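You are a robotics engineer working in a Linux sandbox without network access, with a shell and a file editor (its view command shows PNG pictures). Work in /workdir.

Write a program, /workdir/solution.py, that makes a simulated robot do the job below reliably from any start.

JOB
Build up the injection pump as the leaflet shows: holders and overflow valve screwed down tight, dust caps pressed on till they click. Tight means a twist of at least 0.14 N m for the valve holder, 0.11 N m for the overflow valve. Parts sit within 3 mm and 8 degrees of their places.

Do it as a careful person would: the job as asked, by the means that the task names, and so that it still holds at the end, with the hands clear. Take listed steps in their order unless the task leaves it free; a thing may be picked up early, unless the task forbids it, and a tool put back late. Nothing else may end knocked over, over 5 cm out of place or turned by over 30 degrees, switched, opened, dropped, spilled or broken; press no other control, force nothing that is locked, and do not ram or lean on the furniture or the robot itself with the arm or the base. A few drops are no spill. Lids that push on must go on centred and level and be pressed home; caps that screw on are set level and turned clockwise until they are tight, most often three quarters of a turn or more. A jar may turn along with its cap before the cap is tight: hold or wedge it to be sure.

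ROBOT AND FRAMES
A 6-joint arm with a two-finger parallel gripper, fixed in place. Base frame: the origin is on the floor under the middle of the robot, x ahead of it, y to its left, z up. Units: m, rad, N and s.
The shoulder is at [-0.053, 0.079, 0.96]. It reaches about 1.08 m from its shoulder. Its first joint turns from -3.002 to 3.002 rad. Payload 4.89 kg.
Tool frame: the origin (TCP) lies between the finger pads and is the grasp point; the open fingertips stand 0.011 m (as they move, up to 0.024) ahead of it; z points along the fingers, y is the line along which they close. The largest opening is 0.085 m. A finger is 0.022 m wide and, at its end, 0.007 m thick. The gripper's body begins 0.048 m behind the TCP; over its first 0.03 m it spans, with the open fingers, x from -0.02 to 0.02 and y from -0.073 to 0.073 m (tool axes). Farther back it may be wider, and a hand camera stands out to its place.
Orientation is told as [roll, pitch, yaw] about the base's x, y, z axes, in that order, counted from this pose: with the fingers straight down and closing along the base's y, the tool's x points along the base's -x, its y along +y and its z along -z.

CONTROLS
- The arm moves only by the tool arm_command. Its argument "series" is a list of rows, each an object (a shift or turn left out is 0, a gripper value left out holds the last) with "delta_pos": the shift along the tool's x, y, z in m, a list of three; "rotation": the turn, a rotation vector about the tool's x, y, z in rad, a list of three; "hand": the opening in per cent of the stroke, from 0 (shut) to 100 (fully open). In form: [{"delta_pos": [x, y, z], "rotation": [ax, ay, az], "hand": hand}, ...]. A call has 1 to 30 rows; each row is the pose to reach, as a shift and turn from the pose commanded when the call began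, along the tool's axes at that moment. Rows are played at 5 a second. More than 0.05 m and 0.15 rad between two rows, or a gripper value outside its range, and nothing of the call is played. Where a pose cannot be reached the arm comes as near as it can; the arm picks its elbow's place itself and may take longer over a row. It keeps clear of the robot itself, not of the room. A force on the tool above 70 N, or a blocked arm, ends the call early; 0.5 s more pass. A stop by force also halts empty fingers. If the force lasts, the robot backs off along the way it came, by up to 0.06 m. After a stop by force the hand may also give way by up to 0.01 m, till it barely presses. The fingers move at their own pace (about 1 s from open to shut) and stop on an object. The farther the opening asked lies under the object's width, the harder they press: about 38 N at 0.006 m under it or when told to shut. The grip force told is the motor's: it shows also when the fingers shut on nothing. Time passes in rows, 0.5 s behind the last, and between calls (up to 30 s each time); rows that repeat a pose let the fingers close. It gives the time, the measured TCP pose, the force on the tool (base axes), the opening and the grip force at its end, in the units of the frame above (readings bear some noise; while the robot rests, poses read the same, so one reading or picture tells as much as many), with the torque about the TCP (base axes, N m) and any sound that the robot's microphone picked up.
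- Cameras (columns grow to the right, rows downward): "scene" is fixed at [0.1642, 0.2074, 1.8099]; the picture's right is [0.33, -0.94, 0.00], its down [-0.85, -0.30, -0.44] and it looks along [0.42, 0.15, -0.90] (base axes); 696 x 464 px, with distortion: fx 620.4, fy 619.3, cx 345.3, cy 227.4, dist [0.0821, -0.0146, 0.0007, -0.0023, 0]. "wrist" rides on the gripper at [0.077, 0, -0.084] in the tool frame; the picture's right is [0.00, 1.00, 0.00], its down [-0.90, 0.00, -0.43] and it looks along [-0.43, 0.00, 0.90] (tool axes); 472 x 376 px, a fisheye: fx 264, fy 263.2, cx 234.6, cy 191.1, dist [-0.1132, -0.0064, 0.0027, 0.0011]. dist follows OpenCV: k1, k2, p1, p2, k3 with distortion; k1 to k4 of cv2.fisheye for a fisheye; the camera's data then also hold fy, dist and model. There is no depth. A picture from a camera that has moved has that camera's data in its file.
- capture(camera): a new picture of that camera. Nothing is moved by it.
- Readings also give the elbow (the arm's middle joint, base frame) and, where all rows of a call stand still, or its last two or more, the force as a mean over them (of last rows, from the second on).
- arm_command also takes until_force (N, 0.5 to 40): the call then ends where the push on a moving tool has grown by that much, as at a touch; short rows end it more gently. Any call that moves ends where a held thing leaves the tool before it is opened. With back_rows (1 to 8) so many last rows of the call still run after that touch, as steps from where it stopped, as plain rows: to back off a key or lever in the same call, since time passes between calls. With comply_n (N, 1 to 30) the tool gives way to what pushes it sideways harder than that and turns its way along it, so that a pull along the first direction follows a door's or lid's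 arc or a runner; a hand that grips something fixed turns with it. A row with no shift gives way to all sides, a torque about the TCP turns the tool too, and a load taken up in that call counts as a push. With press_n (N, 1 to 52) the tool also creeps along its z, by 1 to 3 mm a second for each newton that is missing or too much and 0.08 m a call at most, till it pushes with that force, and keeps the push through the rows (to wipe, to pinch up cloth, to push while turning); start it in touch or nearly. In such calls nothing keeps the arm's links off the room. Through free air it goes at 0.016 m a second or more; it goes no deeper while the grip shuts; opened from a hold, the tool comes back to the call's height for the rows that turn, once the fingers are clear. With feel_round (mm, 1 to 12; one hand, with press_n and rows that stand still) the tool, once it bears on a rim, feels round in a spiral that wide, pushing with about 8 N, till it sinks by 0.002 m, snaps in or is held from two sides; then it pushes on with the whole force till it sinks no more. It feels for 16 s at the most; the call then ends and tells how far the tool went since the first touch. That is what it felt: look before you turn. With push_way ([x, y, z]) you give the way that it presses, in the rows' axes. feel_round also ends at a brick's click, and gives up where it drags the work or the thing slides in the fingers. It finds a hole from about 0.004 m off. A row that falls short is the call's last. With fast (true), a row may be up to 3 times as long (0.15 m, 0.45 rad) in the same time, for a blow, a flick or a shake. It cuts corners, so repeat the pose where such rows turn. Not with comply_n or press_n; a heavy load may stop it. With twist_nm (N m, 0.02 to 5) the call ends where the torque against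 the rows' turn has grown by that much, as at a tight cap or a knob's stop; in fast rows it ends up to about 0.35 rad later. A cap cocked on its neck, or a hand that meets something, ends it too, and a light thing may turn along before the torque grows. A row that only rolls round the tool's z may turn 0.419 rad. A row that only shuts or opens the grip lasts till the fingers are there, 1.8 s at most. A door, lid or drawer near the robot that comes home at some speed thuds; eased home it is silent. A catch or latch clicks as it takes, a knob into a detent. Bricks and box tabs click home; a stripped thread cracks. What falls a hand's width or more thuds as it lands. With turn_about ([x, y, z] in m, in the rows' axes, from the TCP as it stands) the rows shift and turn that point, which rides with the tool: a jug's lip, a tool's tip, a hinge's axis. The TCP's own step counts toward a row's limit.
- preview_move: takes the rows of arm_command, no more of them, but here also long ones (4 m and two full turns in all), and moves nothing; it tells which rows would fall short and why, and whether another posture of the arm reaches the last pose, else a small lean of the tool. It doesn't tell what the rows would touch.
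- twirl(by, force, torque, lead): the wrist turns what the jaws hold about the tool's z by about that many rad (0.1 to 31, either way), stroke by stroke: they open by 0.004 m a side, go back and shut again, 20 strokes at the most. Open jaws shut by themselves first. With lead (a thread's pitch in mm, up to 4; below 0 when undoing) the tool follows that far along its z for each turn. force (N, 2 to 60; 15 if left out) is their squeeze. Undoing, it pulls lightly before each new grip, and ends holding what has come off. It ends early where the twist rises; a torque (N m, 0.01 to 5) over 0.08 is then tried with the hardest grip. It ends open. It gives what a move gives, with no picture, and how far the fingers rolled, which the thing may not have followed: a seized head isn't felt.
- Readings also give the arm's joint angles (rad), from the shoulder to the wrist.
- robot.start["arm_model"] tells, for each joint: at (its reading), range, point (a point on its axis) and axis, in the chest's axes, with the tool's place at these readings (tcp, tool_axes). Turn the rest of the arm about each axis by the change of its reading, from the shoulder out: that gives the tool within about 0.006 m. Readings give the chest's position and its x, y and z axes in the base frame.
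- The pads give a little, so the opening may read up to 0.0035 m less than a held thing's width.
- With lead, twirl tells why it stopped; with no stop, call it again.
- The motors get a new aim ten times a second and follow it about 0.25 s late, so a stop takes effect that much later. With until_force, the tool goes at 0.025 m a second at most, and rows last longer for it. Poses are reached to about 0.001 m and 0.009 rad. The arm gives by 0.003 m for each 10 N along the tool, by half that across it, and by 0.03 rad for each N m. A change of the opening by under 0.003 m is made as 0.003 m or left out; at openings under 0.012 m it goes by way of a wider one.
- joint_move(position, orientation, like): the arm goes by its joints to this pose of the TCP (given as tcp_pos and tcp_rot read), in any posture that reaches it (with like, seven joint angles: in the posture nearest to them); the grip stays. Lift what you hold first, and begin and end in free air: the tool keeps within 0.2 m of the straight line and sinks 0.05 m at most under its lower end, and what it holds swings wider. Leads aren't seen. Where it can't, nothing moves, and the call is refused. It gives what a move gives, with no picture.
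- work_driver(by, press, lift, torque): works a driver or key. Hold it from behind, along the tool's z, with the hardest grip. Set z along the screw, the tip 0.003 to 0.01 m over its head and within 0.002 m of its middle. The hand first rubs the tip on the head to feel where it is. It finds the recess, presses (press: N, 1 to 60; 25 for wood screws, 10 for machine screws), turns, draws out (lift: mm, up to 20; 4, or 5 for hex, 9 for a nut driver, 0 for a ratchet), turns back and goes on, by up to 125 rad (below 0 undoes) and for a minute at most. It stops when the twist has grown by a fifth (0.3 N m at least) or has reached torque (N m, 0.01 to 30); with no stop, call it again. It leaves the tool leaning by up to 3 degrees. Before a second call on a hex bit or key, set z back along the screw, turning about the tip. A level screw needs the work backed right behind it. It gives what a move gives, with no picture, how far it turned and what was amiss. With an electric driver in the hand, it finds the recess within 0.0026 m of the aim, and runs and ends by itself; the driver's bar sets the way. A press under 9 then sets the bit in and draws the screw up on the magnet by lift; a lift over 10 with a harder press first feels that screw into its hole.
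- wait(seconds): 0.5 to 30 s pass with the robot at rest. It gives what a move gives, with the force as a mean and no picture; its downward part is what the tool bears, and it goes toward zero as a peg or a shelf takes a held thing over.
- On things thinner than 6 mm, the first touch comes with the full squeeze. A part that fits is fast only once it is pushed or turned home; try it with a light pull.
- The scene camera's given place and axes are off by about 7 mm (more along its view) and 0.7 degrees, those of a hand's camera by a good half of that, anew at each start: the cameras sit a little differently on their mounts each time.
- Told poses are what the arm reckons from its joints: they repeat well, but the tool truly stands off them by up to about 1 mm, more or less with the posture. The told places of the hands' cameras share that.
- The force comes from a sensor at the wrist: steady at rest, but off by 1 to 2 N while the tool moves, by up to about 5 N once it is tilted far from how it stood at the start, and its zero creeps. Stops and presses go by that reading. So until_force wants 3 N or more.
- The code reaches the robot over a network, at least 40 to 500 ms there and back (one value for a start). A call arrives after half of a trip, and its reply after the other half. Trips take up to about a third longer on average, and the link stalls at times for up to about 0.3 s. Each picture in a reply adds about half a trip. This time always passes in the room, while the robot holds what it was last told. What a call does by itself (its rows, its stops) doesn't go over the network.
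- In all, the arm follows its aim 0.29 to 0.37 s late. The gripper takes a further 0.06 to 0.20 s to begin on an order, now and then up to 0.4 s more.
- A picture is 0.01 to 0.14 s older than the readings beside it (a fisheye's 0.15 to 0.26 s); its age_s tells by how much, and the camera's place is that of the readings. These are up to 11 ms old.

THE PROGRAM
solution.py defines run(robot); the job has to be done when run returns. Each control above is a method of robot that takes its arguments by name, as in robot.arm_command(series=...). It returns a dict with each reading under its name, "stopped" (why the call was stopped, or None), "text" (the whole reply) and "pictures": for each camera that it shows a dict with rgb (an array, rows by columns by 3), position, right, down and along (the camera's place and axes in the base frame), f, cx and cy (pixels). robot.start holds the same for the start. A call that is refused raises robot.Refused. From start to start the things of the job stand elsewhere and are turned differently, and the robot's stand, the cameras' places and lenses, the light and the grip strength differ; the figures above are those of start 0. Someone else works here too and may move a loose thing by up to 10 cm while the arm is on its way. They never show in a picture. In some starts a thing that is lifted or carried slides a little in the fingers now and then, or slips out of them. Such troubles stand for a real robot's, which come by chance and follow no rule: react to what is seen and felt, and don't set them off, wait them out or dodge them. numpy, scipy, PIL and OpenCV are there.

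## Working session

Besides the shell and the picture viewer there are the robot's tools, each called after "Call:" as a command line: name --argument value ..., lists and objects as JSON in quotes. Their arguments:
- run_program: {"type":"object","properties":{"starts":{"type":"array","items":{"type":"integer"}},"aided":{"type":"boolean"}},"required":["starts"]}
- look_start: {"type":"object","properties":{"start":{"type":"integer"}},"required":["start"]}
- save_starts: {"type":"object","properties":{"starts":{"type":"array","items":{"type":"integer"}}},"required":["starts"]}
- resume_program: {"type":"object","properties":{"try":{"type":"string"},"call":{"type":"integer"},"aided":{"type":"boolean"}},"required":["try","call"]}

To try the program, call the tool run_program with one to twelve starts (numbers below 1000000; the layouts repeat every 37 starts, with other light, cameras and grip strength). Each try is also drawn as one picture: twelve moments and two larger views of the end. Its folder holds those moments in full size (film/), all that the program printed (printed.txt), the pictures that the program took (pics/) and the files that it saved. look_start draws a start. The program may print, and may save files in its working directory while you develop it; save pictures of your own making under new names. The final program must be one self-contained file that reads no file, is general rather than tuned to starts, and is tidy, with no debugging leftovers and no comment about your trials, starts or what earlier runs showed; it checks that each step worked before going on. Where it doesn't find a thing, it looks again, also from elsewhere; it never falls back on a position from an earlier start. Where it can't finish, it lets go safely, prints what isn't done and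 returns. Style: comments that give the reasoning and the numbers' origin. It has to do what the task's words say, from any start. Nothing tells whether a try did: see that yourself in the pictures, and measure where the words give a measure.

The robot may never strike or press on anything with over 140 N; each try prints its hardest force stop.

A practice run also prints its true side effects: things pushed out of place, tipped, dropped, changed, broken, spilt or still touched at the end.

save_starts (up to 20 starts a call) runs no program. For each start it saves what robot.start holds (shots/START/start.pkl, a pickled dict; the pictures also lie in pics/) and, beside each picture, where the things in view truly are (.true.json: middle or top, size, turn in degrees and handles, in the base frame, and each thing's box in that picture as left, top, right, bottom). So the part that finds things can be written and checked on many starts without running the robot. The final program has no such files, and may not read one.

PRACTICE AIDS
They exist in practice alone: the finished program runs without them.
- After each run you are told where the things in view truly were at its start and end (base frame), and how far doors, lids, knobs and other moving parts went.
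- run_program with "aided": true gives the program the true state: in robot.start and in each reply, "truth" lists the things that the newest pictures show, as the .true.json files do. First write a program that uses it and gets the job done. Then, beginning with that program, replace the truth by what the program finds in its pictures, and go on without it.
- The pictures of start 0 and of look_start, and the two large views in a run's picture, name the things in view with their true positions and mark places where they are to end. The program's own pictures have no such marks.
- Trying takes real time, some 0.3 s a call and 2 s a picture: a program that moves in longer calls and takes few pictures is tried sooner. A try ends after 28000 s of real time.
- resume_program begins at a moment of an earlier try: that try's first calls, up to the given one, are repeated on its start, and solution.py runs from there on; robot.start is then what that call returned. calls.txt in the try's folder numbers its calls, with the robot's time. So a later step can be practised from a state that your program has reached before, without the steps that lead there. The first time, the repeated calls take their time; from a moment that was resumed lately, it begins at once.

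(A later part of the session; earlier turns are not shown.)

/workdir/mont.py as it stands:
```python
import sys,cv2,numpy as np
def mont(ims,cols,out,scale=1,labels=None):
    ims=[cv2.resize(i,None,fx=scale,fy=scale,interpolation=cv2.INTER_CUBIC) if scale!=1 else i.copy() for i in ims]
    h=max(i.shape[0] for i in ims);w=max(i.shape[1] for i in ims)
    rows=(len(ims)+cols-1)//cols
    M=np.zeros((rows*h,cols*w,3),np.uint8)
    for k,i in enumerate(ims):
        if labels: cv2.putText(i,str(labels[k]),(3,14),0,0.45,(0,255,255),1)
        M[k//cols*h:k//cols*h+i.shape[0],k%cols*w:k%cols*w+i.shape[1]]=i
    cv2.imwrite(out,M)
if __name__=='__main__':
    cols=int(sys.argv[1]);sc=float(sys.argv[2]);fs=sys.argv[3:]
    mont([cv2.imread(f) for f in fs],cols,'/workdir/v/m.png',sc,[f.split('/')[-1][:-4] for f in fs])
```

View /workdir/v/m1.png

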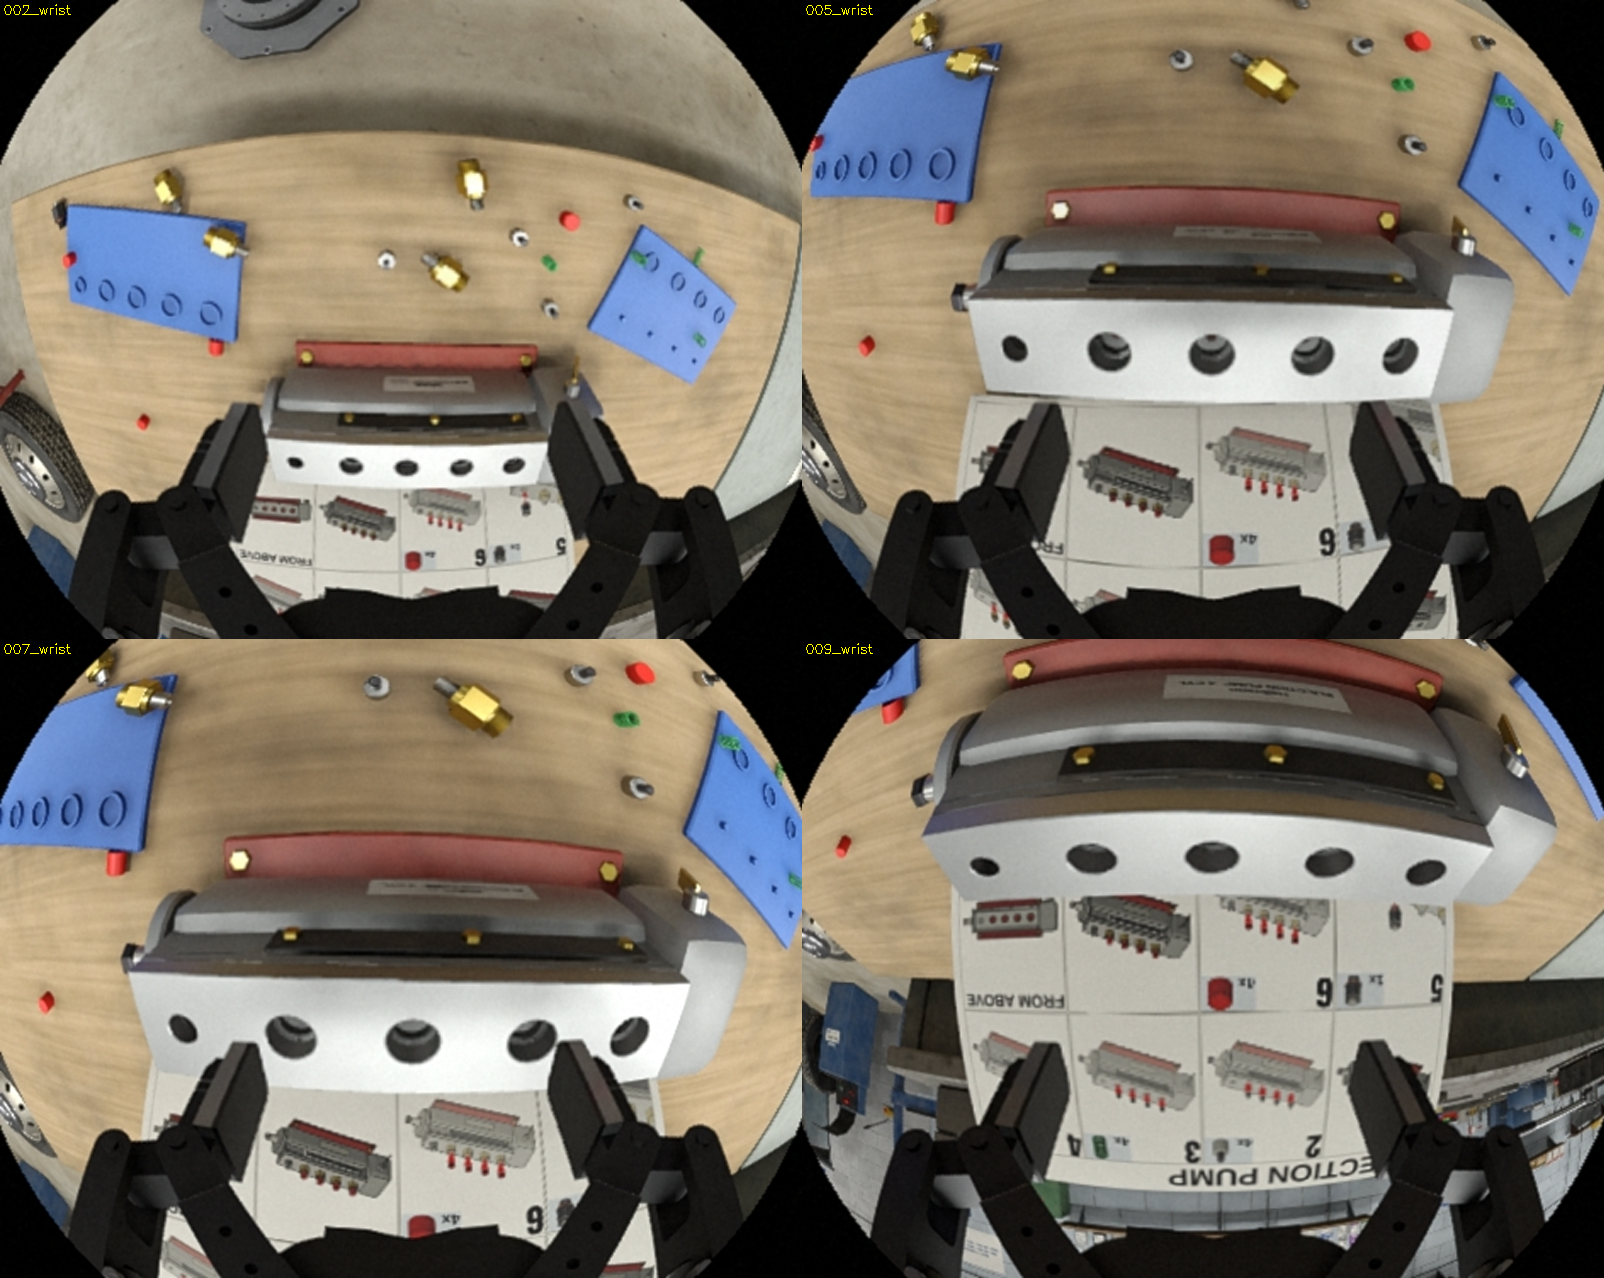

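View /workdir/v/m.png

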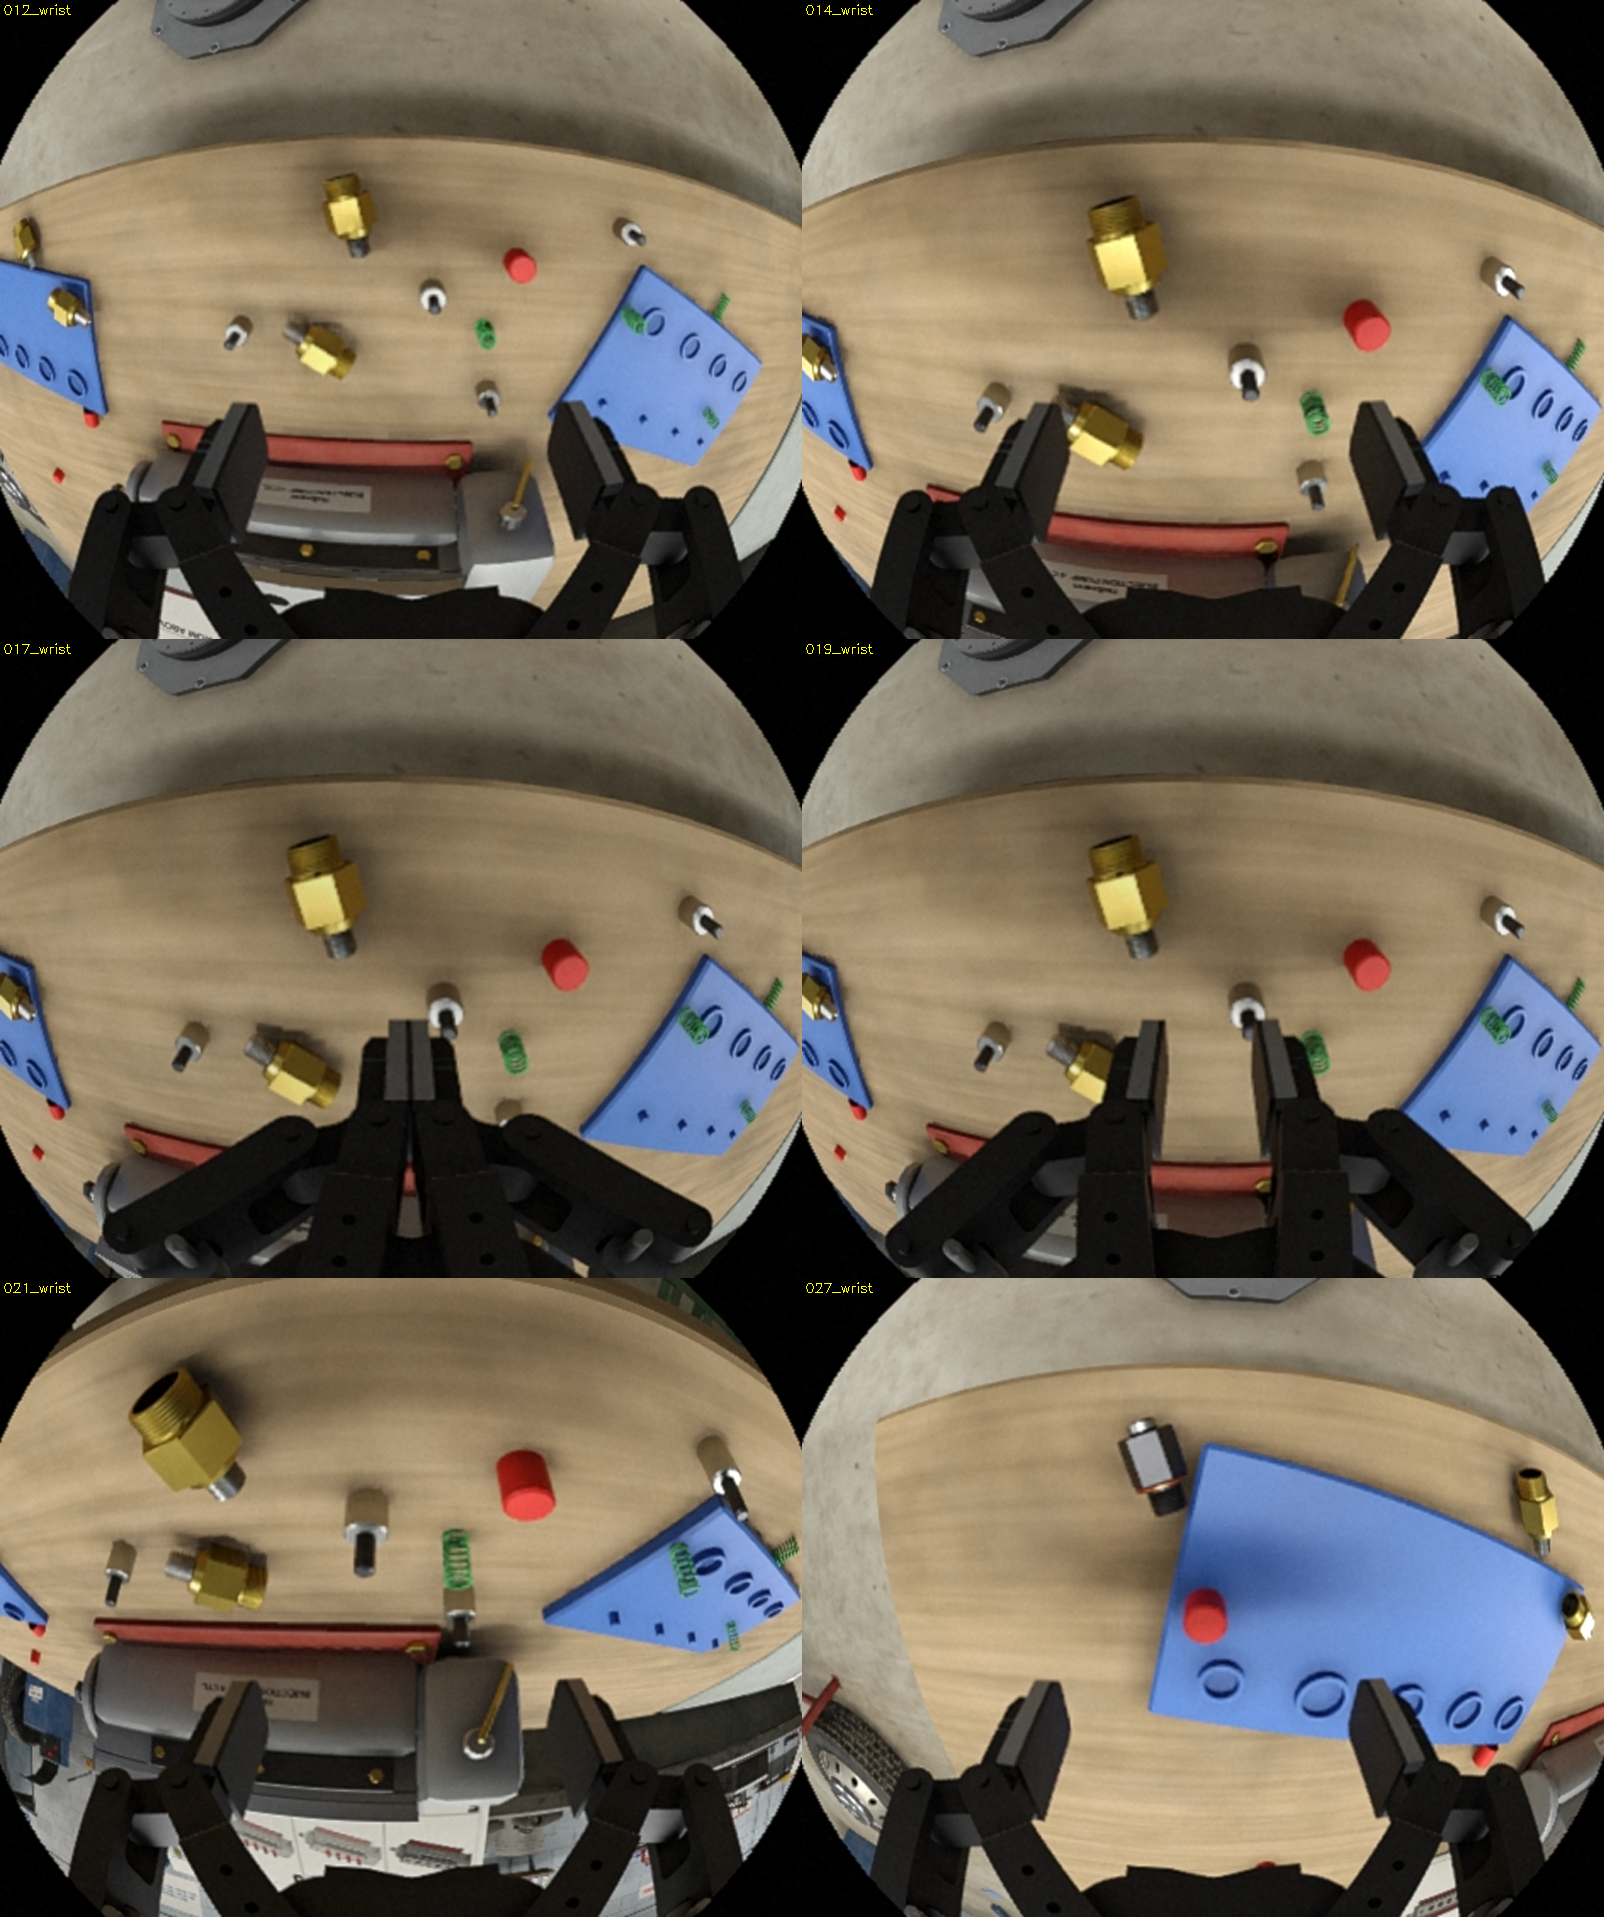

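```bash
cd /workdir; python3 -c "
import pickle,numpy as np,cv2
from scipy.spatial.transform import Rotation as Rot
np.set_printoptions(precision=4,suppress=True,linewidth=200)
ims=[]
for i in range(37):
    s=pickle.load(open(f'shots/{i}/start.pkl','rb'))
    w=s['pictures']['wrist']
    R=Rot.from_euler('xyz',s['tcp_rot']).as_matrix()@np.diag([-1.,1,-1])
    C=np.array([w['right'],w['down'],w['along']]).T
    if i<12: print(i,R.T@(w['position']-s['tcp_pos']),(R.T@C).T.ravel(),w['f'],w['fy'],w['cx'],w['cy'],w['dist'])
    ims.append(w['rgb'][200:376,:,::-1])
from mont import mont
mont(ims[:18],3,'v/m.png',1,list(range(18)))
import json
print([x for x in json.load(open('shots/24/pics/000_scene.true.json'))['things'] if x['name']=='dust cap'])
"
```

```text
0 [ 0.0778 -0.0006 -0.0852] [-0.0022  1.     -0.0004 -0.9021 -0.0021 -0.4315 -0.4315 -0.0006  0.9021] 264.0 263.2 234.6 191.1 [-0.1132 -0.0064  0.0027  0.0011]
1 [ 0.0779 -0.0008 -0.0851] [ 0.0014  1.     -0.0018 -0.9024  0.0006 -0.4308 -0.4308  0.0022  0.9024] 264.0 263.2 234.6 191.1 [-0.1132 -0.0064  0.0027  0.0011]
2 [ 0.0777 -0.0004 -0.0852] [ 0.0008  1.     -0.0011 -0.9033  0.0003 -0.429  -0.429   0.0014  0.9033] 264.0 263.2 234.6 191.1 [-0.1132 -0.0064  0.0027  0.0011]
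3 [ 0.0776 -0.0006 -0.0853] [ 0.0003  1.     -0.001  -0.9024 -0.0002 -0.4309 -0.4309  0.0011  0.9024] 264.0 263.2 234.6 191.1 [-0.1132 -0.0064  0.0027  0.0011]
4 [ 0.0778 -0.0007 -0.0853] [-0.001   1.     -0.001  -0.902  -0.0013 -0.4318 -0.4318  0.0005  0.902 ] 264.0 263.2 234.6 191.1 [-0.1132 -0.0064  0.0027  0.0011]
5 [ 0.0779 -0.0005 -0.0855] [-0.0001  1.      0.0013 -0.9038  0.0005 -0.428  -0.428  -0.0012  0.9038] 264.0 263.2 234.6 191.1 [-0.1132 -0.0064  0.0027  0.0011]
6 [ 0.0777 -0.0005 -0.0854] [ 0.0001  1.      0.0004 -0.9027  0.0003 -0.4302 -0.4302 -0.0003  0.9027] 264.0 263.2 234.6 191.1 [-0.1132 -0.0064  0.0027  0.0011]
7 [ 0.0779 -0.0007 -0.0852] [-0.0015  1.     -0.0005 -0.9018 -0.0015 -0.432  -0.432  -0.0002  0.9018] 264.0 263.2 234.6 191.1 [-0.1132 -0.0064  0.0027  0.0011]
8 [ 0.0776 -0.0009 -0.0853] [-0.0004  1.      0.0004 -0.9032 -0.0002 -0.4293 -0.4293 -0.0004  0.9032] 264.0 263.2 234.6 191.1 [-0.1132 -0.0064  0.0027  0.0011]
9 [ 0.0776 -0.0004 -0.0854] [-0.0006  1.      0.0002 -0.9036 -0.0005 -0.4284 -0.4284 -0.0005  0.9036] 264.0 263.2 234.6 191.1 [-0.1132 -0.0064  0.0027  0.0011]
10 [ 0.0776 -0.0008 -0.0851] [-0.0004  1.     -0.0008 -0.9031 -0.0007 -0.4295 -0.4295  0.0006  0.9031] 264.0 263.2 234.6 191.1 [-0.1132 -0.0064  0.0027  0.0011]
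11 [ 0.0776 -0.0006 -0.0852] [ 0.0009  1.     -0.0013 -0.9023  0.0002 -0.4311 -0.4311  0.0015  0.9023] 264.0 263.2 234.6 191.1 [-0.1132 -0.0064  0.0027  0.0011]
[{'name': 'dust cap', 'centre': [0.722, 0.135, 0.749], 'size': [0.017, 0.017, 0.017], 'yaw': -164.0, 'tilt': 0, 'foot_top_z': [0.74, 0.757], 'box': [353, 284, 362, 296]}, {'name': 'dust cap', 'centre': [0.635, 0.058, 0.749], 'size': [0.017, 0.017, 0.017], 'yaw': 81.0, 'tilt': 0, 'foot_top_z': [0.74, 0.757], 'box': [368, 316, 379, 329]}, {'name': 'dust cap', 'centre': [0.619, 0.052, 0.748], 'size': [0.017, 0.017, 0.017], 'yaw': -100.0, 'tilt': 180, 'foot_top_z': [0.74, 0.757], 'box': [367, 321, 378, 336]}, {'name': 'dust cap', 'centre': [0.685, 0.024, 0.749], 'size': [0.017, 0.017, 0.017], 'yaw': 67.0, 'tilt': 0, 'foot_top_z': [0.74, 0.757], 'box': [400, 308, 411, 322]}]
```

View /workdir/v/m.png

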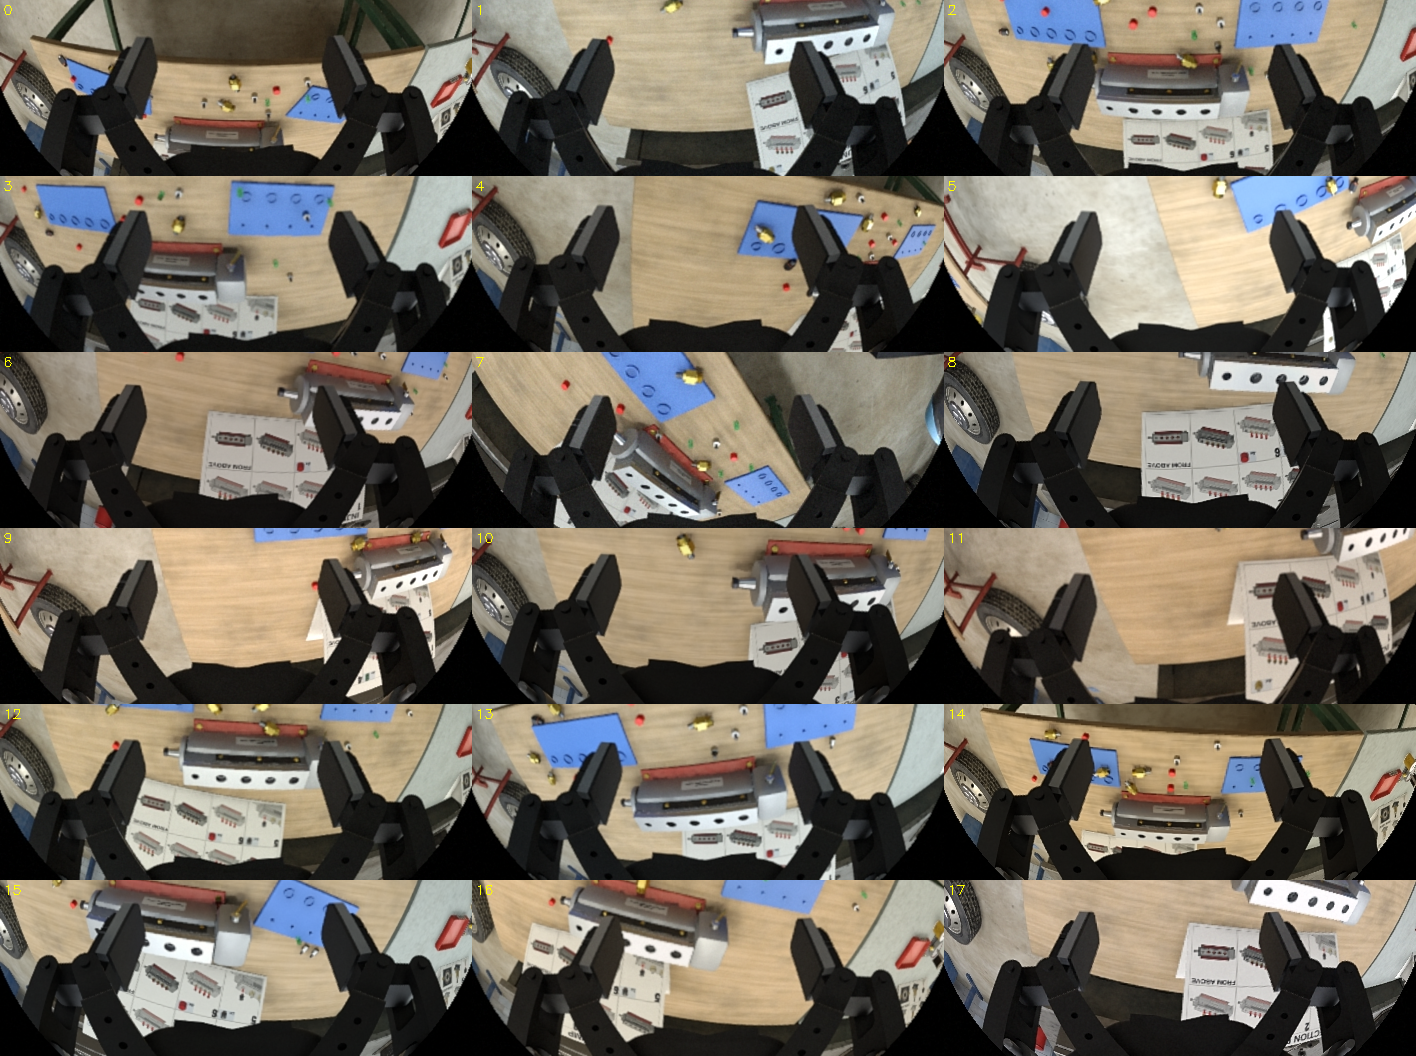

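```bash
mkdir -p /workdir/dev; cd /workdir; cat > dev/base.py <<'EOF'
import numpy as np, time, pickle, cv2
from scipy.spatial.transform import Rotation as Rot
np.set_printoptions(precision=4,suppress=True,linewidth=200)
R0=np.diag([-1.,1,-1])
def rpy2R(r): return Rot.from_euler('xyz',r).as_matrix()@R0
def rv2R(v): return Rot.from_rotvec(v).as_matrix()
def R2rv(R): return Rot.from_matrix(R).as_rotvec()
MOUNT_P=np.array([0.0777,-0.0006,-0.0853]); a_=np.radians(25.48)
MOUNT_R=np.array([[0,1,0],[-np.cos(a_),0,-np.sin(a_)],[-np.sin(a_),0,np.cos(a_)]]).T
def view(target,d,yaw,pitch=0,up=0.0):
    R=rpy2R([0,pitch,yaw]); ray=R@MOUNT_R@np.array([0,-np.sin(up),np.cos(up)])
    return np.array(target)-d*ray-R@MOUNT_P,R
class A:
    def __init__(s,robot):
        s.r=robot; s.last=robot.start; s.shots=[]
        s.p=np.array(robot.start['tcp_pos']); s.R=rpy2R(robot.start['tcp_rot'])
    def meas(s): return np.array(s.last['tcp_pos']),rpy2R(s.last['tcp_rot'])
    def sync(s): s.p,s.R=s.meas()
    def go(s,p,R=None,hand=None,step=0.045,hold=0,quiet=False,**kw):
        p=np.array(p,float); R=s.R if R is None else R
        d=s.R.T@(p-s.p); rv=R2rv(s.R.T@R)
        n=max(1,int(np.ceil(max(np.linalg.norm(d)/step,np.linalg.norm(rv)/0.14))))
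        rows=[dict(delta_pos=list(d*k/n),rotation=list(rv*k/n)) for k in list(range(1,n+1))+[n]*hold]
        if hand is not None:
            for r in rows: r['hand']=hand
        t=time.time()
        o=s.r.arm_command(series=rows,**kw)
        s.p=p;s.R=R;s.last=o
        e=np.array(o['tcp_pos'])-p; er=R2rv(rpy2R(o['tcp_rot'])@R.T)
        if not quiet: print('go',n,'%.1fs'%(time.time()-t),o['clock'],o['tcp_pos'],np.round(e*1000,1),np.round(er,4),o['stopped'],o['contact_force'],o['torque'],o['opening'],o['gripper_force'],{k:v for k,v in o.items() if k not in KNOWN})
        if o['stopped']: s.sync()
        return o
    def cap(s,tag='',cam='wrist'):
        o=s.r.capture(camera=cam)
        s.shots.append(dict(tag=tag,pic=o['pictures'][cam],truth=o.get('truth'),read={k:v for k,v in s.last.items() if k not in('pictures','truth')},cmd=(s.p,s.R)))
        return o
    def save(s): pickle.dump(s.shots,open('shots.pkl','wb'))
KNOWN=['stopped', 'text', 'clock', 'tcp_pos', 'tcp_rot', 'contact_force', 'torque', 'opening', 'gripper_force', 'joint angles', 'elbow', "joints allow a turn about the tool's z of", 'chest position', 'chest axes', 'truth', 'pictures']
EOF
cat > solution.py <<'EOF'
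import sys; sys.path.insert(0,'/workdir/dev')
from base import *
def run(robot):
    a=A(robot)
    c=np.array([0.735,0.33,0.865])
    a.go([0.55,0.33,1.05],rpy2R([0,0,0]))
    for yaw,pitch,d in [(0,0,.17),(0,0,.25),(0,0.44,.15),(0,0.44,.22),(0,-.4,.2),(0.8,0,.17),(1.57,0,.17),(1.57,0.44,.17),(2.3,0,.17),(1.2,0,.2),(0,0,.17),(-.8,0,.17),(-1.57,0,.17),(-1.57,.44,.17),(-2.3,0,.17),(-1.2,0,.2),(0,0,.17)]:
        a.go(*view(c,d,yaw,pitch),hold=1); a.cap(f'pump {yaw} {pitch} {d}')
    # small moves
    for dx in [.0002,.0002,.0002,.0005,.0005,-.0002,-.0002,-.0005,-.001,.001]:
        a.go(a.p+[dx,dx,0])
    for dz in [-.003,-.003,-.003,.003,.003,.003]:
        a.go(a.p+[0,0,dz])
    a.go([0.55,0.33,1.0],rpy2R([0,0,0]))
    for tgt,views in [([.566,.436,.755],[(0,0,.145),(0,-.6,.125),(0,.44,.13),(1.57,-.6,.13)]),([.59,.469,.75],[(0,0,.14),(0,-.6,.12),(0,.44,.12),(1.57,-.6,.12)]),([.519,.391,.752],[(0,0,.145),(1.57,0,.145),(1.57,.44,.13),(1.57,-.6,.13),(0,-.6,.13),(-1.57,-.6,.13)]),
       ([.571,.67,.745],[(0,0,.14),(1.57,0,.14),(1.57,.44,.12),(1.0,-.6,.13)]),([.68,.13,.748],[(0,0,.145),(-1.57,0,.145),(-1.57,-.6,.13),(0,-.6,.13)]),([.49,-.095,.75],[(0,0,.145),(0,-.6,.13),(1.57,.44,.13),(1.57,-.6,.13),(-1.,0,.145)])]:
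        for yaw,pitch,d in views:
            p,R=view(tgt,d,yaw,pitch,up=0.15)
            a.go([*a.p[:2],0.93],quiet=True); a.go([*p[:2],0.93],R,quiet=True); a.go(p,R,hold=1); a.cap(f'part {tgt} {yaw} {pitch}')
    a.go([*a.p[:2],0.95],quiet=True)
    # the hand seen from the fixed camera
    for rpy,hand in [([1.2,0,0],100),([1.2,0,0],30),([0,-1.2,-1.57],30),([0,-1.2,-1.57],100)]:
        a.go([0.42,0.30,1.30],rpy2R([0,0,0]))
        a.go([0.42,0.30,1.30],rpy2R(rpy),hand=hand,hold=3); a.cap('hand','scene'); a.cap('handw')
    a.save()
EOF
```

```text
(no output)
```

Call:
run_program --starts '[0]' --aided true

```text
start 0: the program ran to its end; ended at 288 s after 177 calls; force stops 2, the hardest at 142 N; side effects: none; picture: runs/005_start0/film.png
truly, at the start (base frame, m): delivery valve middle [0.566, 0.436, 0.755], turned -146.0 degrees; delivery spring middle [0.571, 0.67, 0.745], turned -114.0 degrees; delivery valve middle [0.521, 0.557, 0.755], turned 92.0 degrees; delivery spring middle [0.671, 0.691, 0.76], turned -153.0 degrees; delivery valve middle [0.637, 0.475, 0.755], turned 159.0 degrees; delivery spring middle [0.576, 0.567, 0.76], turned 36.0 degrees; delivery valve middle [0.589, 0.315, 0.755], turned 49.0 degrees; delivery spring middle [0.59, 0.469, 0.75], turned 141.0 degrees; valve holder middle [0.519, 0.391, 0.752], turned 103.0 degrees; dust cap middle [0.547, 0.487, 0.749], turned 30.0 degrees; valve holder middle [0.599, 0.367, 0.752], turned -37.0 degrees; dust cap middle [0.801, -0.021, 0.749], turned -10.0 degrees; valve holder middle [0.566, 0.167, 0.762], turned 153.0 degrees; dust cap middle [0.68, 0.13, 0.748], turned -103.0 degrees; valve holder middle [0.508, 0.102, 0.752], turned 116.0 degrees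; dust cap middle [0.561, -0.071, 0.758], turned 0.0 degrees
truly, at the end (base frame, m): delivery spring middle [0.571, 0.67, 0.745], turned -114.0 degrees; delivery valve middle [0.521, 0.557, 0.755], turned 92.0 degrees; dust cap middle [0.547, 0.487, 0.749], turned 30.0 degrees; dust cap middle [0.801, -0.021, 0.749], turned -10.0 degrees; valve holder middle [0.566, 0.167, 0.762], turned 153.0 degrees; dust cap middle [0.68, 0.13, 0.748], turned -103.0 degrees; valve holder middle [0.508, 0.102, 0.752], turned 116.0 degrees; dust cap middle [0.561, -0.071, 0.758], turned 0.0 degrees; overflow valve middle [0.502, -0.09, 0.749], turned -72.0 degrees
hardest at 142 N'}
go 3 1.5s 225.2 [0.5243, -0.0942, 0.8021] [-1.3  0.2 -1.3] [ 0.012  0.003 -0.007] None [-0.2, -0.7, 0.2] [0.08, -0.03, 0.02] 0.0851 0.0 {'stops so far': '2, the hardest at 142 N'}
go 3 1.8s 231.0 [0.4994, -0.0938, 0.8039] [-1.5  0.6 -0.9] [ 0.014   0.0009 -0.0004] None [0.8, -1.7, 1.3] [0.24, 0.21, 0.18] 0.0851 0.1 {'stops so far': '2, the hardest at 142 N'}
go 4 1.7s 238.6 [0.4884, -0.0417, 0.7678] [-1.   0.5 -0.6] [ 0.012  -0.0018 -0.0032] None [0.1, -0.2, 1.0] [0.06, 0.04, 0.02] 0.0851 0.1 {'stops so far': '2, the hardest at 142 N'}
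go 3 1.7s 245.1 [0.488, -0.0838, 0.8042] [-1.4  0.3 -0.6] [ 0.013   0.0016 -0.0039] None [-0.9, 0.1, 1.3] [-0.13, -0.17, -0.07] 0.0851 0.1 {'stops so far': '2, the hardest at 142 N'}
go 3 1.5s 253.7 [0.5083, -0.1247, 0.8023] [-1.4 -0.1 -1.1] [ 0.0086 -0.0004 -0.004 ] None [-0.6, -0.3, 0.4] [0.04, -0.08, 0.03] 0.0851 0.1 {'stops so far': '2, the hardest at 142 N'}
go 13 2.5s 259.5 [0.4195, 0.2948, 1.303] [-0.5 -5.2  3. ] [ 0.012 -0.    -0.005] None [-0.4, -0.9, -0.3] [0.13, -0.09, 0.02] 0.0851 0.0 {'stops so far': '2, the hardest at 142 N'}
go 9 3.1s 262.9 [0.42, 0.2948, 1.3033] [ 0.  -5.2  3.3] [ 0.015 -0.    -0.003] None [-2.0, 1.7, 1.3] [-0.26, -0.21, -0.26] 0.0851 0.0 {'mean force': [-2.03, 1.84, 1.63], 'stops so far': '2, the hardest at 142 N'}
go 9 2.2s 266.5 [0.4201, 0.295, 1.3035] [ 0.1 -5.   3.5] [ 0.007 -0.002 -0.005] None [-0.1, -0.6, -0.1] [0.07, -0.03, 0.02] 0.0851 0.1 {'stops so far': '2, the hardest at 142 N'}
go 9 2.6s 269.9 [0.4197, 0.2953, 1.3031] [-0.3 -4.7  3.1] [ 0.011 -0.002 -0.009] None [-1.9, 2.2, 1.6] [-0.33, -0.19, -0.27] 0.0255 0.1 {'mean force': [-1.78, 1.81, 1.65], 'stops so far': '2, the hardest at 142 N'}
go 9 2.8s 273.6 [0.4202, 0.2952, 1.3036] [ 0.2 -4.8  3.6] [ 0.014 -0.002 -0.002] None [-0.4, -0.5, 0.2] [0.06, -0.06, 0.0] 0.0255 0.1 {'stops so far': '2, the hardest at 142 N'}
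go 14 3.9s 277.9 [0.4201, 0.2943, 1.3032] [ 0.1 -5.7  3.2] [ 0.01   -0.0033  0.0004] None [-0.6, 1.9, 1.1] [0.01, 0.06, 0.08] 0.0255 0.0 {'mean force': [-0.61, 1.84, 1.58], 'stops so far': '2, the hardest at 142 N'}
go 14 3.4s 282.6 [0.4201, 0.2947, 1.3035] [ 0.1 -5.3  3.5] [ 0.012 -0.005 -0.007] None [0.0, -0.7, 0.6] [0.09, -0.01, 0.02] 0.0255 0.1 {'stops so far': '2, the hardest at 142 N'}
go 14 3.9s 287.0 [0.4198, 0.2946, 1.3034] [-0.2 -5.4  3.4] [0.006  0.0011 0.0002] None [-0.4, 2.5, 1.7] [0.06, 0.05, 0.06] 0.0851 0.1 {'mean force': [-0.51, 1.97, 1.63], 'stops so far': '2, the hardest at 142 N'}
```

```bash
cd /workdir; cut -c1-250 runs/005_start0/printed.txt | sed -n '1,34p' | cut -c1-90; grep -n "stops so far" runs/005_start0/printed.txt | head -3 | cut -c1-500; grep -n -v None runs/005_start0/printed.txt | cut -c1-600; sed -n 35,58p runs/005_start0/printed.txt | cut -c1-110
```

```text
go 9 2.1s 2.7 [0.5507, 0.33, 1.0502] [0.7 0.  0.2] [0.    0.002 0.   ] None [-0.9, -0.3, 0
go 5 1.8s 4.8 [0.7399, 0.3302, 0.9336] [ 0.3 -0.4  0.4] [0. 0. 0.] None [-0.7, -0.2, 0.3] 
go 2 1.7s 6.8 [0.7048, 0.3305, 1.0055] [-0.4 -0.1  0.1] [ 0.    -0.002  0.   ] None [0.3, 
go 4 1.4s 9.3 [0.7686, 0.331, 0.9051] [0.3 0.4 0.4] [0.0027 0.001  0.0007] None [-0.8, 1.7
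go 2 1.3s 11.1 [0.7673, 0.3307, 0.9655] [-0.6  0.1 -9.2] [ 0.0027 -0.006   0.0007] None [-
go 7 1.9s 14.2 [0.6889, 0.3301, 0.9403] [-1.3 -0.5 -9.2] [ 0.    -0.003  0.004] None [0.7,
go 7 2.1s 17.2 [0.7367, 0.3333, 0.9239] [-1.1 -0.4 -9.3] [-0.0006 -0.0064 -0.004 ] None [-
go 6 1.7s 20.1 [0.7333, 0.3346, 0.9242] [-1.1  0.  -9. ] [ 0.003 -0.005  0.004] None [-0.2
go 4 1.4s 22.5 [0.7334, 0.3631, 0.9159] [-1.  -0.1 -8.8] [ 0.002  -0.0063  0.002 ] None [0
go 7 2.1s 25.6 [0.7308, 0.3329, 0.9247] [-0.7 -0.1 -8.5] [ 0.0045 -0.0081 -0.005 ] None [-
go 8 1.9s 28.8 [0.7304, 0.3217, 0.9512] [-1.  -0.7 -9. ] [ 0.0065 -0.0025 -0.003 ] None [-
go 9 1.8s 32.2 [0.7384, 0.3306, 0.9243] [-1.2  0.  -8.9] [-0.002 -0.005 -0.   ] None [-0.1
go 6 1.6s 35.0 [0.7378, 0.3268, 0.9243] [-0.8 -0.3 -8.9] [ 0.0035 -0.0036 -0.001 ] None [-
go 6 2.1s 37.8 [0.7342, 0.3256, 0.9248] [-1.4  0.2 -8.4] [ 0.    -0.007  0.003] None [0.4,
go 4 1.7s 40.2 [0.7352, 0.2961, 0.9166] [-0.4 -0.7 -8.1] [ 0.003  -0.0081  0.0022] None [-
go 7 2.3s 43.2 [0.7315, 0.3261, 0.9241] [-0.9 -0.1 -9.1] [ 0.0004 -0.0071  0.001 ] None [-
go 8 2.0s 46.4 [0.7315, 0.3379, 0.9512] [-1.  -0.1 -9. ] [ 0.0072 -0.0047  0.001 ] None [-
go 9 2.5s 49.8 [0.7386, 0.3305, 0.9244] [-1.  -0.1 -8.8] [ 0.    -0.004  0.   ] None [-0.5
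go 1 1.1s 51.4 [0.7386, 0.3305, 0.9244] [-1.2 -0.3 -8.8] [-0.    -0.004 -0.002] None [-0.5
go 1 1.0s 52.6 [0.7386, 0.3305, 0.9244] [-1.4 -0.5 -8.8] [-0.    -0.004 -0.002] None [-0.4
go 1 1.1s 53.9 [0.7395, 0.3307, 0.9244] [-0.7 -0.5 -8.8] [-0.    -0.004 -0.002] None [-0.5
go 1 1.0s 55.1 [0.7391, 0.3315, 0.9245] [-1.6 -0.2 -8.7] [-0.    -0.004 -0.002] None [-0.5
go 1 0.9s 56.2 [0.7398, 0.3323, 0.9244] [-1.4  0.1 -8.8] [-0.    -0.004 -0.002] None [-0.5
go 1 0.8s 57.4 [0.7398, 0.3323, 0.9244] [-1.2  0.3 -8.8] [-0.    -0.004 -0.002] None [-0.4
go 1 1.4s 58.6 [0.7398, 0.3323, 0.9244] [-1.   0.5 -8.8] [-0.    -0.004 -0.002] None [-0.7
go 1 1.0s 59.8 [0.7394, 0.3308, 0.9243] [-0.9 -0.5 -8.9] [ 0.002 -0.005 -0.002] None [-0.2
go 1 0.9s 61.0 [0.7387, 0.3306, 0.9242] [-0.6  0.3 -9. ] [-0.    -0.004 -0.002] None [-0.2
go 1 0.8s 62.1 [0.7392, 0.3307, 0.9243] [-1.1 -0.6 -8.9] [-0.    -0.004 -0.002] None [-0.5
go 1 0.8s 63.3 [0.7394, 0.3309, 0.9213] [-0.9 -0.4 -8.9] [-0.    -0.004 -0.002] None [-0.4
go 1 1.3s 64.5 [0.7393, 0.3308, 0.918] [-1.  -0.5 -9.2] [-0.    -0.004 -0.002] None [-0.5,
go 1 1.1s 65.7 [0.7394, 0.3307, 0.9151] [-0.9 -0.6 -9.1] [-0.    -0.004 -0.002] None [-0.3
go 1 1.0s 66.9 [0.7395, 0.3307, 0.9183] [-0.8 -0.6 -8.9] [-0.    -0.005 -0.002] None [-0.1
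go 1 1.0s 68.0 [0.7394, 0.3306, 0.9212] [-0.9 -0.7 -9. ] [-0.    -0.004 -0.002] None [-0.4
go 1 1.0s 69.2 [0.7394, 0.3307, 0.9241] [-0.9 -0.6 -9.1] [-0.    -0.004 -0.002] None [0.0,
42:go 4 1.8s 115.3 [0.6415, 0.47, 0.8048] [ 0.2  0.4 46.3] [-0.0018 -0.011  -0.0012] stopped in row 5: the force on the tool passed its limit at 142 N (the readings are from after the stop); the commanded pose is now the measured one [-0.2, 1.5, 0.1] [-0.23, -0.08, 0.08] 0.0851 0.1 {'stops so far': '1, the hardest at 142 N', 'stopped in row 5': 'the force on the tool passed its limit at 142 N (the readings are from after the stop); the commanded pose is now the measured one'}
43:go 3 1.8s 122.9 [0.5886, 0.4877, 0.799] [-0.8  0.   0.4] [0.001  0.0115 0.0019] None [-0.6, 0.5, 1.1] [-0.14, -0.12, -0.05] 0.0851 0.1 {'stops so far': '1, the hardest at 142 N'}
44:go 3 1.5s 130.1 [0.5543, 0.3911, 0.8067] [-0.3 -0.5  1.3] [-0.002  0.011 -0.004] None [-0.2, -0.7, 0.6] [0.1, -0.04, 0.01] 0.0851 0.1 {'stops so far': '1, the hardest at 142 N'}
42:go 4 1.8s 115.3 [0.6415, 0.47, 0.8048] [ 0.2  0.4 46.3] [-0.0018 -0.011  -0.0012] stopped in row 5: the force on the tool passed its limit at 142 N (the readings are from after the stop); the commanded pose is now the measured one [-0.2, 1.5, 0.1] [-0.23, -0.08, 0.08] 0.0851 0.1 {'stops so far': '1, the hardest at 142 N', 'stopped in row 5': 'the force on the tool passed its limit at 142 N (the readings are from after the stop); the commanded pose is now the measured one'}
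54:go 3 2.0s 198.8 [0.7158, 0.1375, 0.7581] [  0.2   6.9 -43.3] [ 0.293  -0.0057 -0.0042] stopped in row 4: the force on the tool passed its limit at 95 N (the readings are from after the stop); the commanded pose is now the measured one [-4.9, 0.1, 4.7] [-0.3, -0.15, 0.18] 0.0851 0.1 {'stops so far': '2, the hardest at 142 N', 'stopped in row 4': 'the force on the tool passed its limit at 95 N (the readings are from after the stop); the commanded pose is now the measured one'}
go 5 1.7s 71.2 [0.5482, 0.3299, 0.9905] [-1.8 -0.1 -9.5] [ 0.002 -0.007 -0.002] None [-0.1, -0.2, 0.0] [0.04, 
go 3 1.2s 75.9 [0.6015, 0.4373, 0.7993] [-0.1  0.7 -9.1] [ 0.002 -0.003 -0.001] None [-0.8, -0.2, 0.3] [0.04, 
go 3 1.4s 81.8 [0.5803, 0.4368, 0.797] [-0.5  0.2 -9.7] [ 0.0033 -0.006   0.0023] None [0.6, -1.4, 1.1] [0.22,
go 4 1.5s 88.5 [0.6186, 0.4368, 0.7642] [-0.2  0.2 -9.2] [ 0.0018 -0.012   0.0012] None [-3.2, 2.5, 2.1] [-0.3
go 3 1.5s 96.0 [0.5648, 0.4472, 0.8009] [-0.6  0.3 -8.9] [ 0.004  -0.0041 -0.0008] None [-0.9, 0.3, 1.3] [-0.1
go 3 1.9s 103.2 [0.6262, 0.4701, 0.7898] [-0.8  0.5 -8.9] [-0.    -0.003 -0.005] None [-0.4, 0.2, 0.6] [-0.02,
go 3 1.7s 109.0 [0.6083, 0.4701, 0.7893] [-0.4  0.5 -9.3] [-0.0016 -0.002  -0.0011] None [0.3, -1.5, 0.9] [0.2
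go 4 1.8s 115.3 [0.6415, 0.47, 0.8048] [ 0.2  0.4 46.3] [-0.0018 -0.011  -0.0012] stopped in row 5: the force 
go 3 1.8s 122.9 [0.5886, 0.4877, 0.799] [-0.8  0.   0.4] [0.001  0.0115 0.0019] None [-0.6, 0.5, 1.1] [-0.14, 
go 3 1.5s 130.1 [0.5543, 0.3911, 0.8067] [-0.3 -0.5  1.3] [-0.002  0.011 -0.004] None [-0.2, -0.7, 0.6] [0.1, 
go 3 1.8s 137.4 [0.5179, 0.4262, 0.8064] [-0.5 -0.4  1. ] [-0.003  0.012 -0.001] None [-0.9, -0.5, 0.9] [0.07,
go 4 1.8s 143.2 [0.5175, 0.4437, 0.772] [-0.9 -0.1  1.6] [-0.001   0.0045  0.0019] None [-0.2, 1.0, 5.2] [-0.0
go 3 1.4s 149.8 [0.5184, 0.4014, 0.8076] [-0.  -0.5  0.8] [0.001  0.0091 0.0052] None [-0.7, 0.0, 1.0] [-0.08,
go 3 1.5s 157.0 [0.5293, 0.3916, 0.8078] [-0.6  0.   1. ] [-0.     0.01   0.006] None [1.0, -1.7, 1.2] [0.25, 
go 3 1.8s 164.1 [0.5196, 0.38, 0.8075] [-0.  -0.1  0.7] [-0.002   0.0058 -0.001 ] None [0.1, 0.2, 0.6] [-0.01,
go 4 1.4s 171.5 [0.6075, 0.6705, 0.7939] [-0.5 -0.1  0.2] [0.    0.009 0.   ] None [0.2, -0.3, 0.4] [0.04, 0.0
go 4 1.7s 179.1 [0.5699, 0.7064, 0.7941] [-0.5 -0.6  0.4] [-0.002  0.011 -0.003] None [-0.4, 0.0, 0.3] [0.0, -
go 4 1.3s 184.1 [0.5689, 0.7327, 0.8569] [ -1.5  11.4 103.4] [0.335  0.0056 0.0046] None [0.2, -0.4, 0.1] [0.0
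go 3 1.4s 190.9 [0.5749, 0.6785, 0.8868] [-1.5 -1.  87. ] [ 0.3372 -0.0012 -0.0017] None [-0.4, -0.4, 1.6] [-0
go 3 2.0s 198.8 [0.7158, 0.1375, 0.7581] [  0.2   6.9 -43.3] [ 0.293  -0.0057 -0.0042] stopped in row 4: the f
go 3 1.8s 206.1 [0.6802, 0.0935, 0.8024] [-0.4 -0.9  1. ] [ 0.009  0.002 -0.006] None [-0.4, -0.6, 0.6] [0.07,
go 3 1.4s 211.9 [0.6798, 0.1176, 0.804] [-0.8 -1.5  1.2] [ 0.012   0.0016 -0.0041] None [0.3, 0.5, 0.9] [-0.01
go 3 1.6s 219.1 [0.6901, 0.1299, 0.8042] [-0.8 -0.7  1.4] [ 0.0124 -0.0001 -0.0055] None [0.6, -2.0, 1.1] [0.2
go 3 1.5s 225.2 [0.5243, -0.0942, 0.8021] [-1.3  0.2 -1.3] [ 0.012  0.003 -0.007] None [-0.2, -0.7, 0.2] [0.08
```

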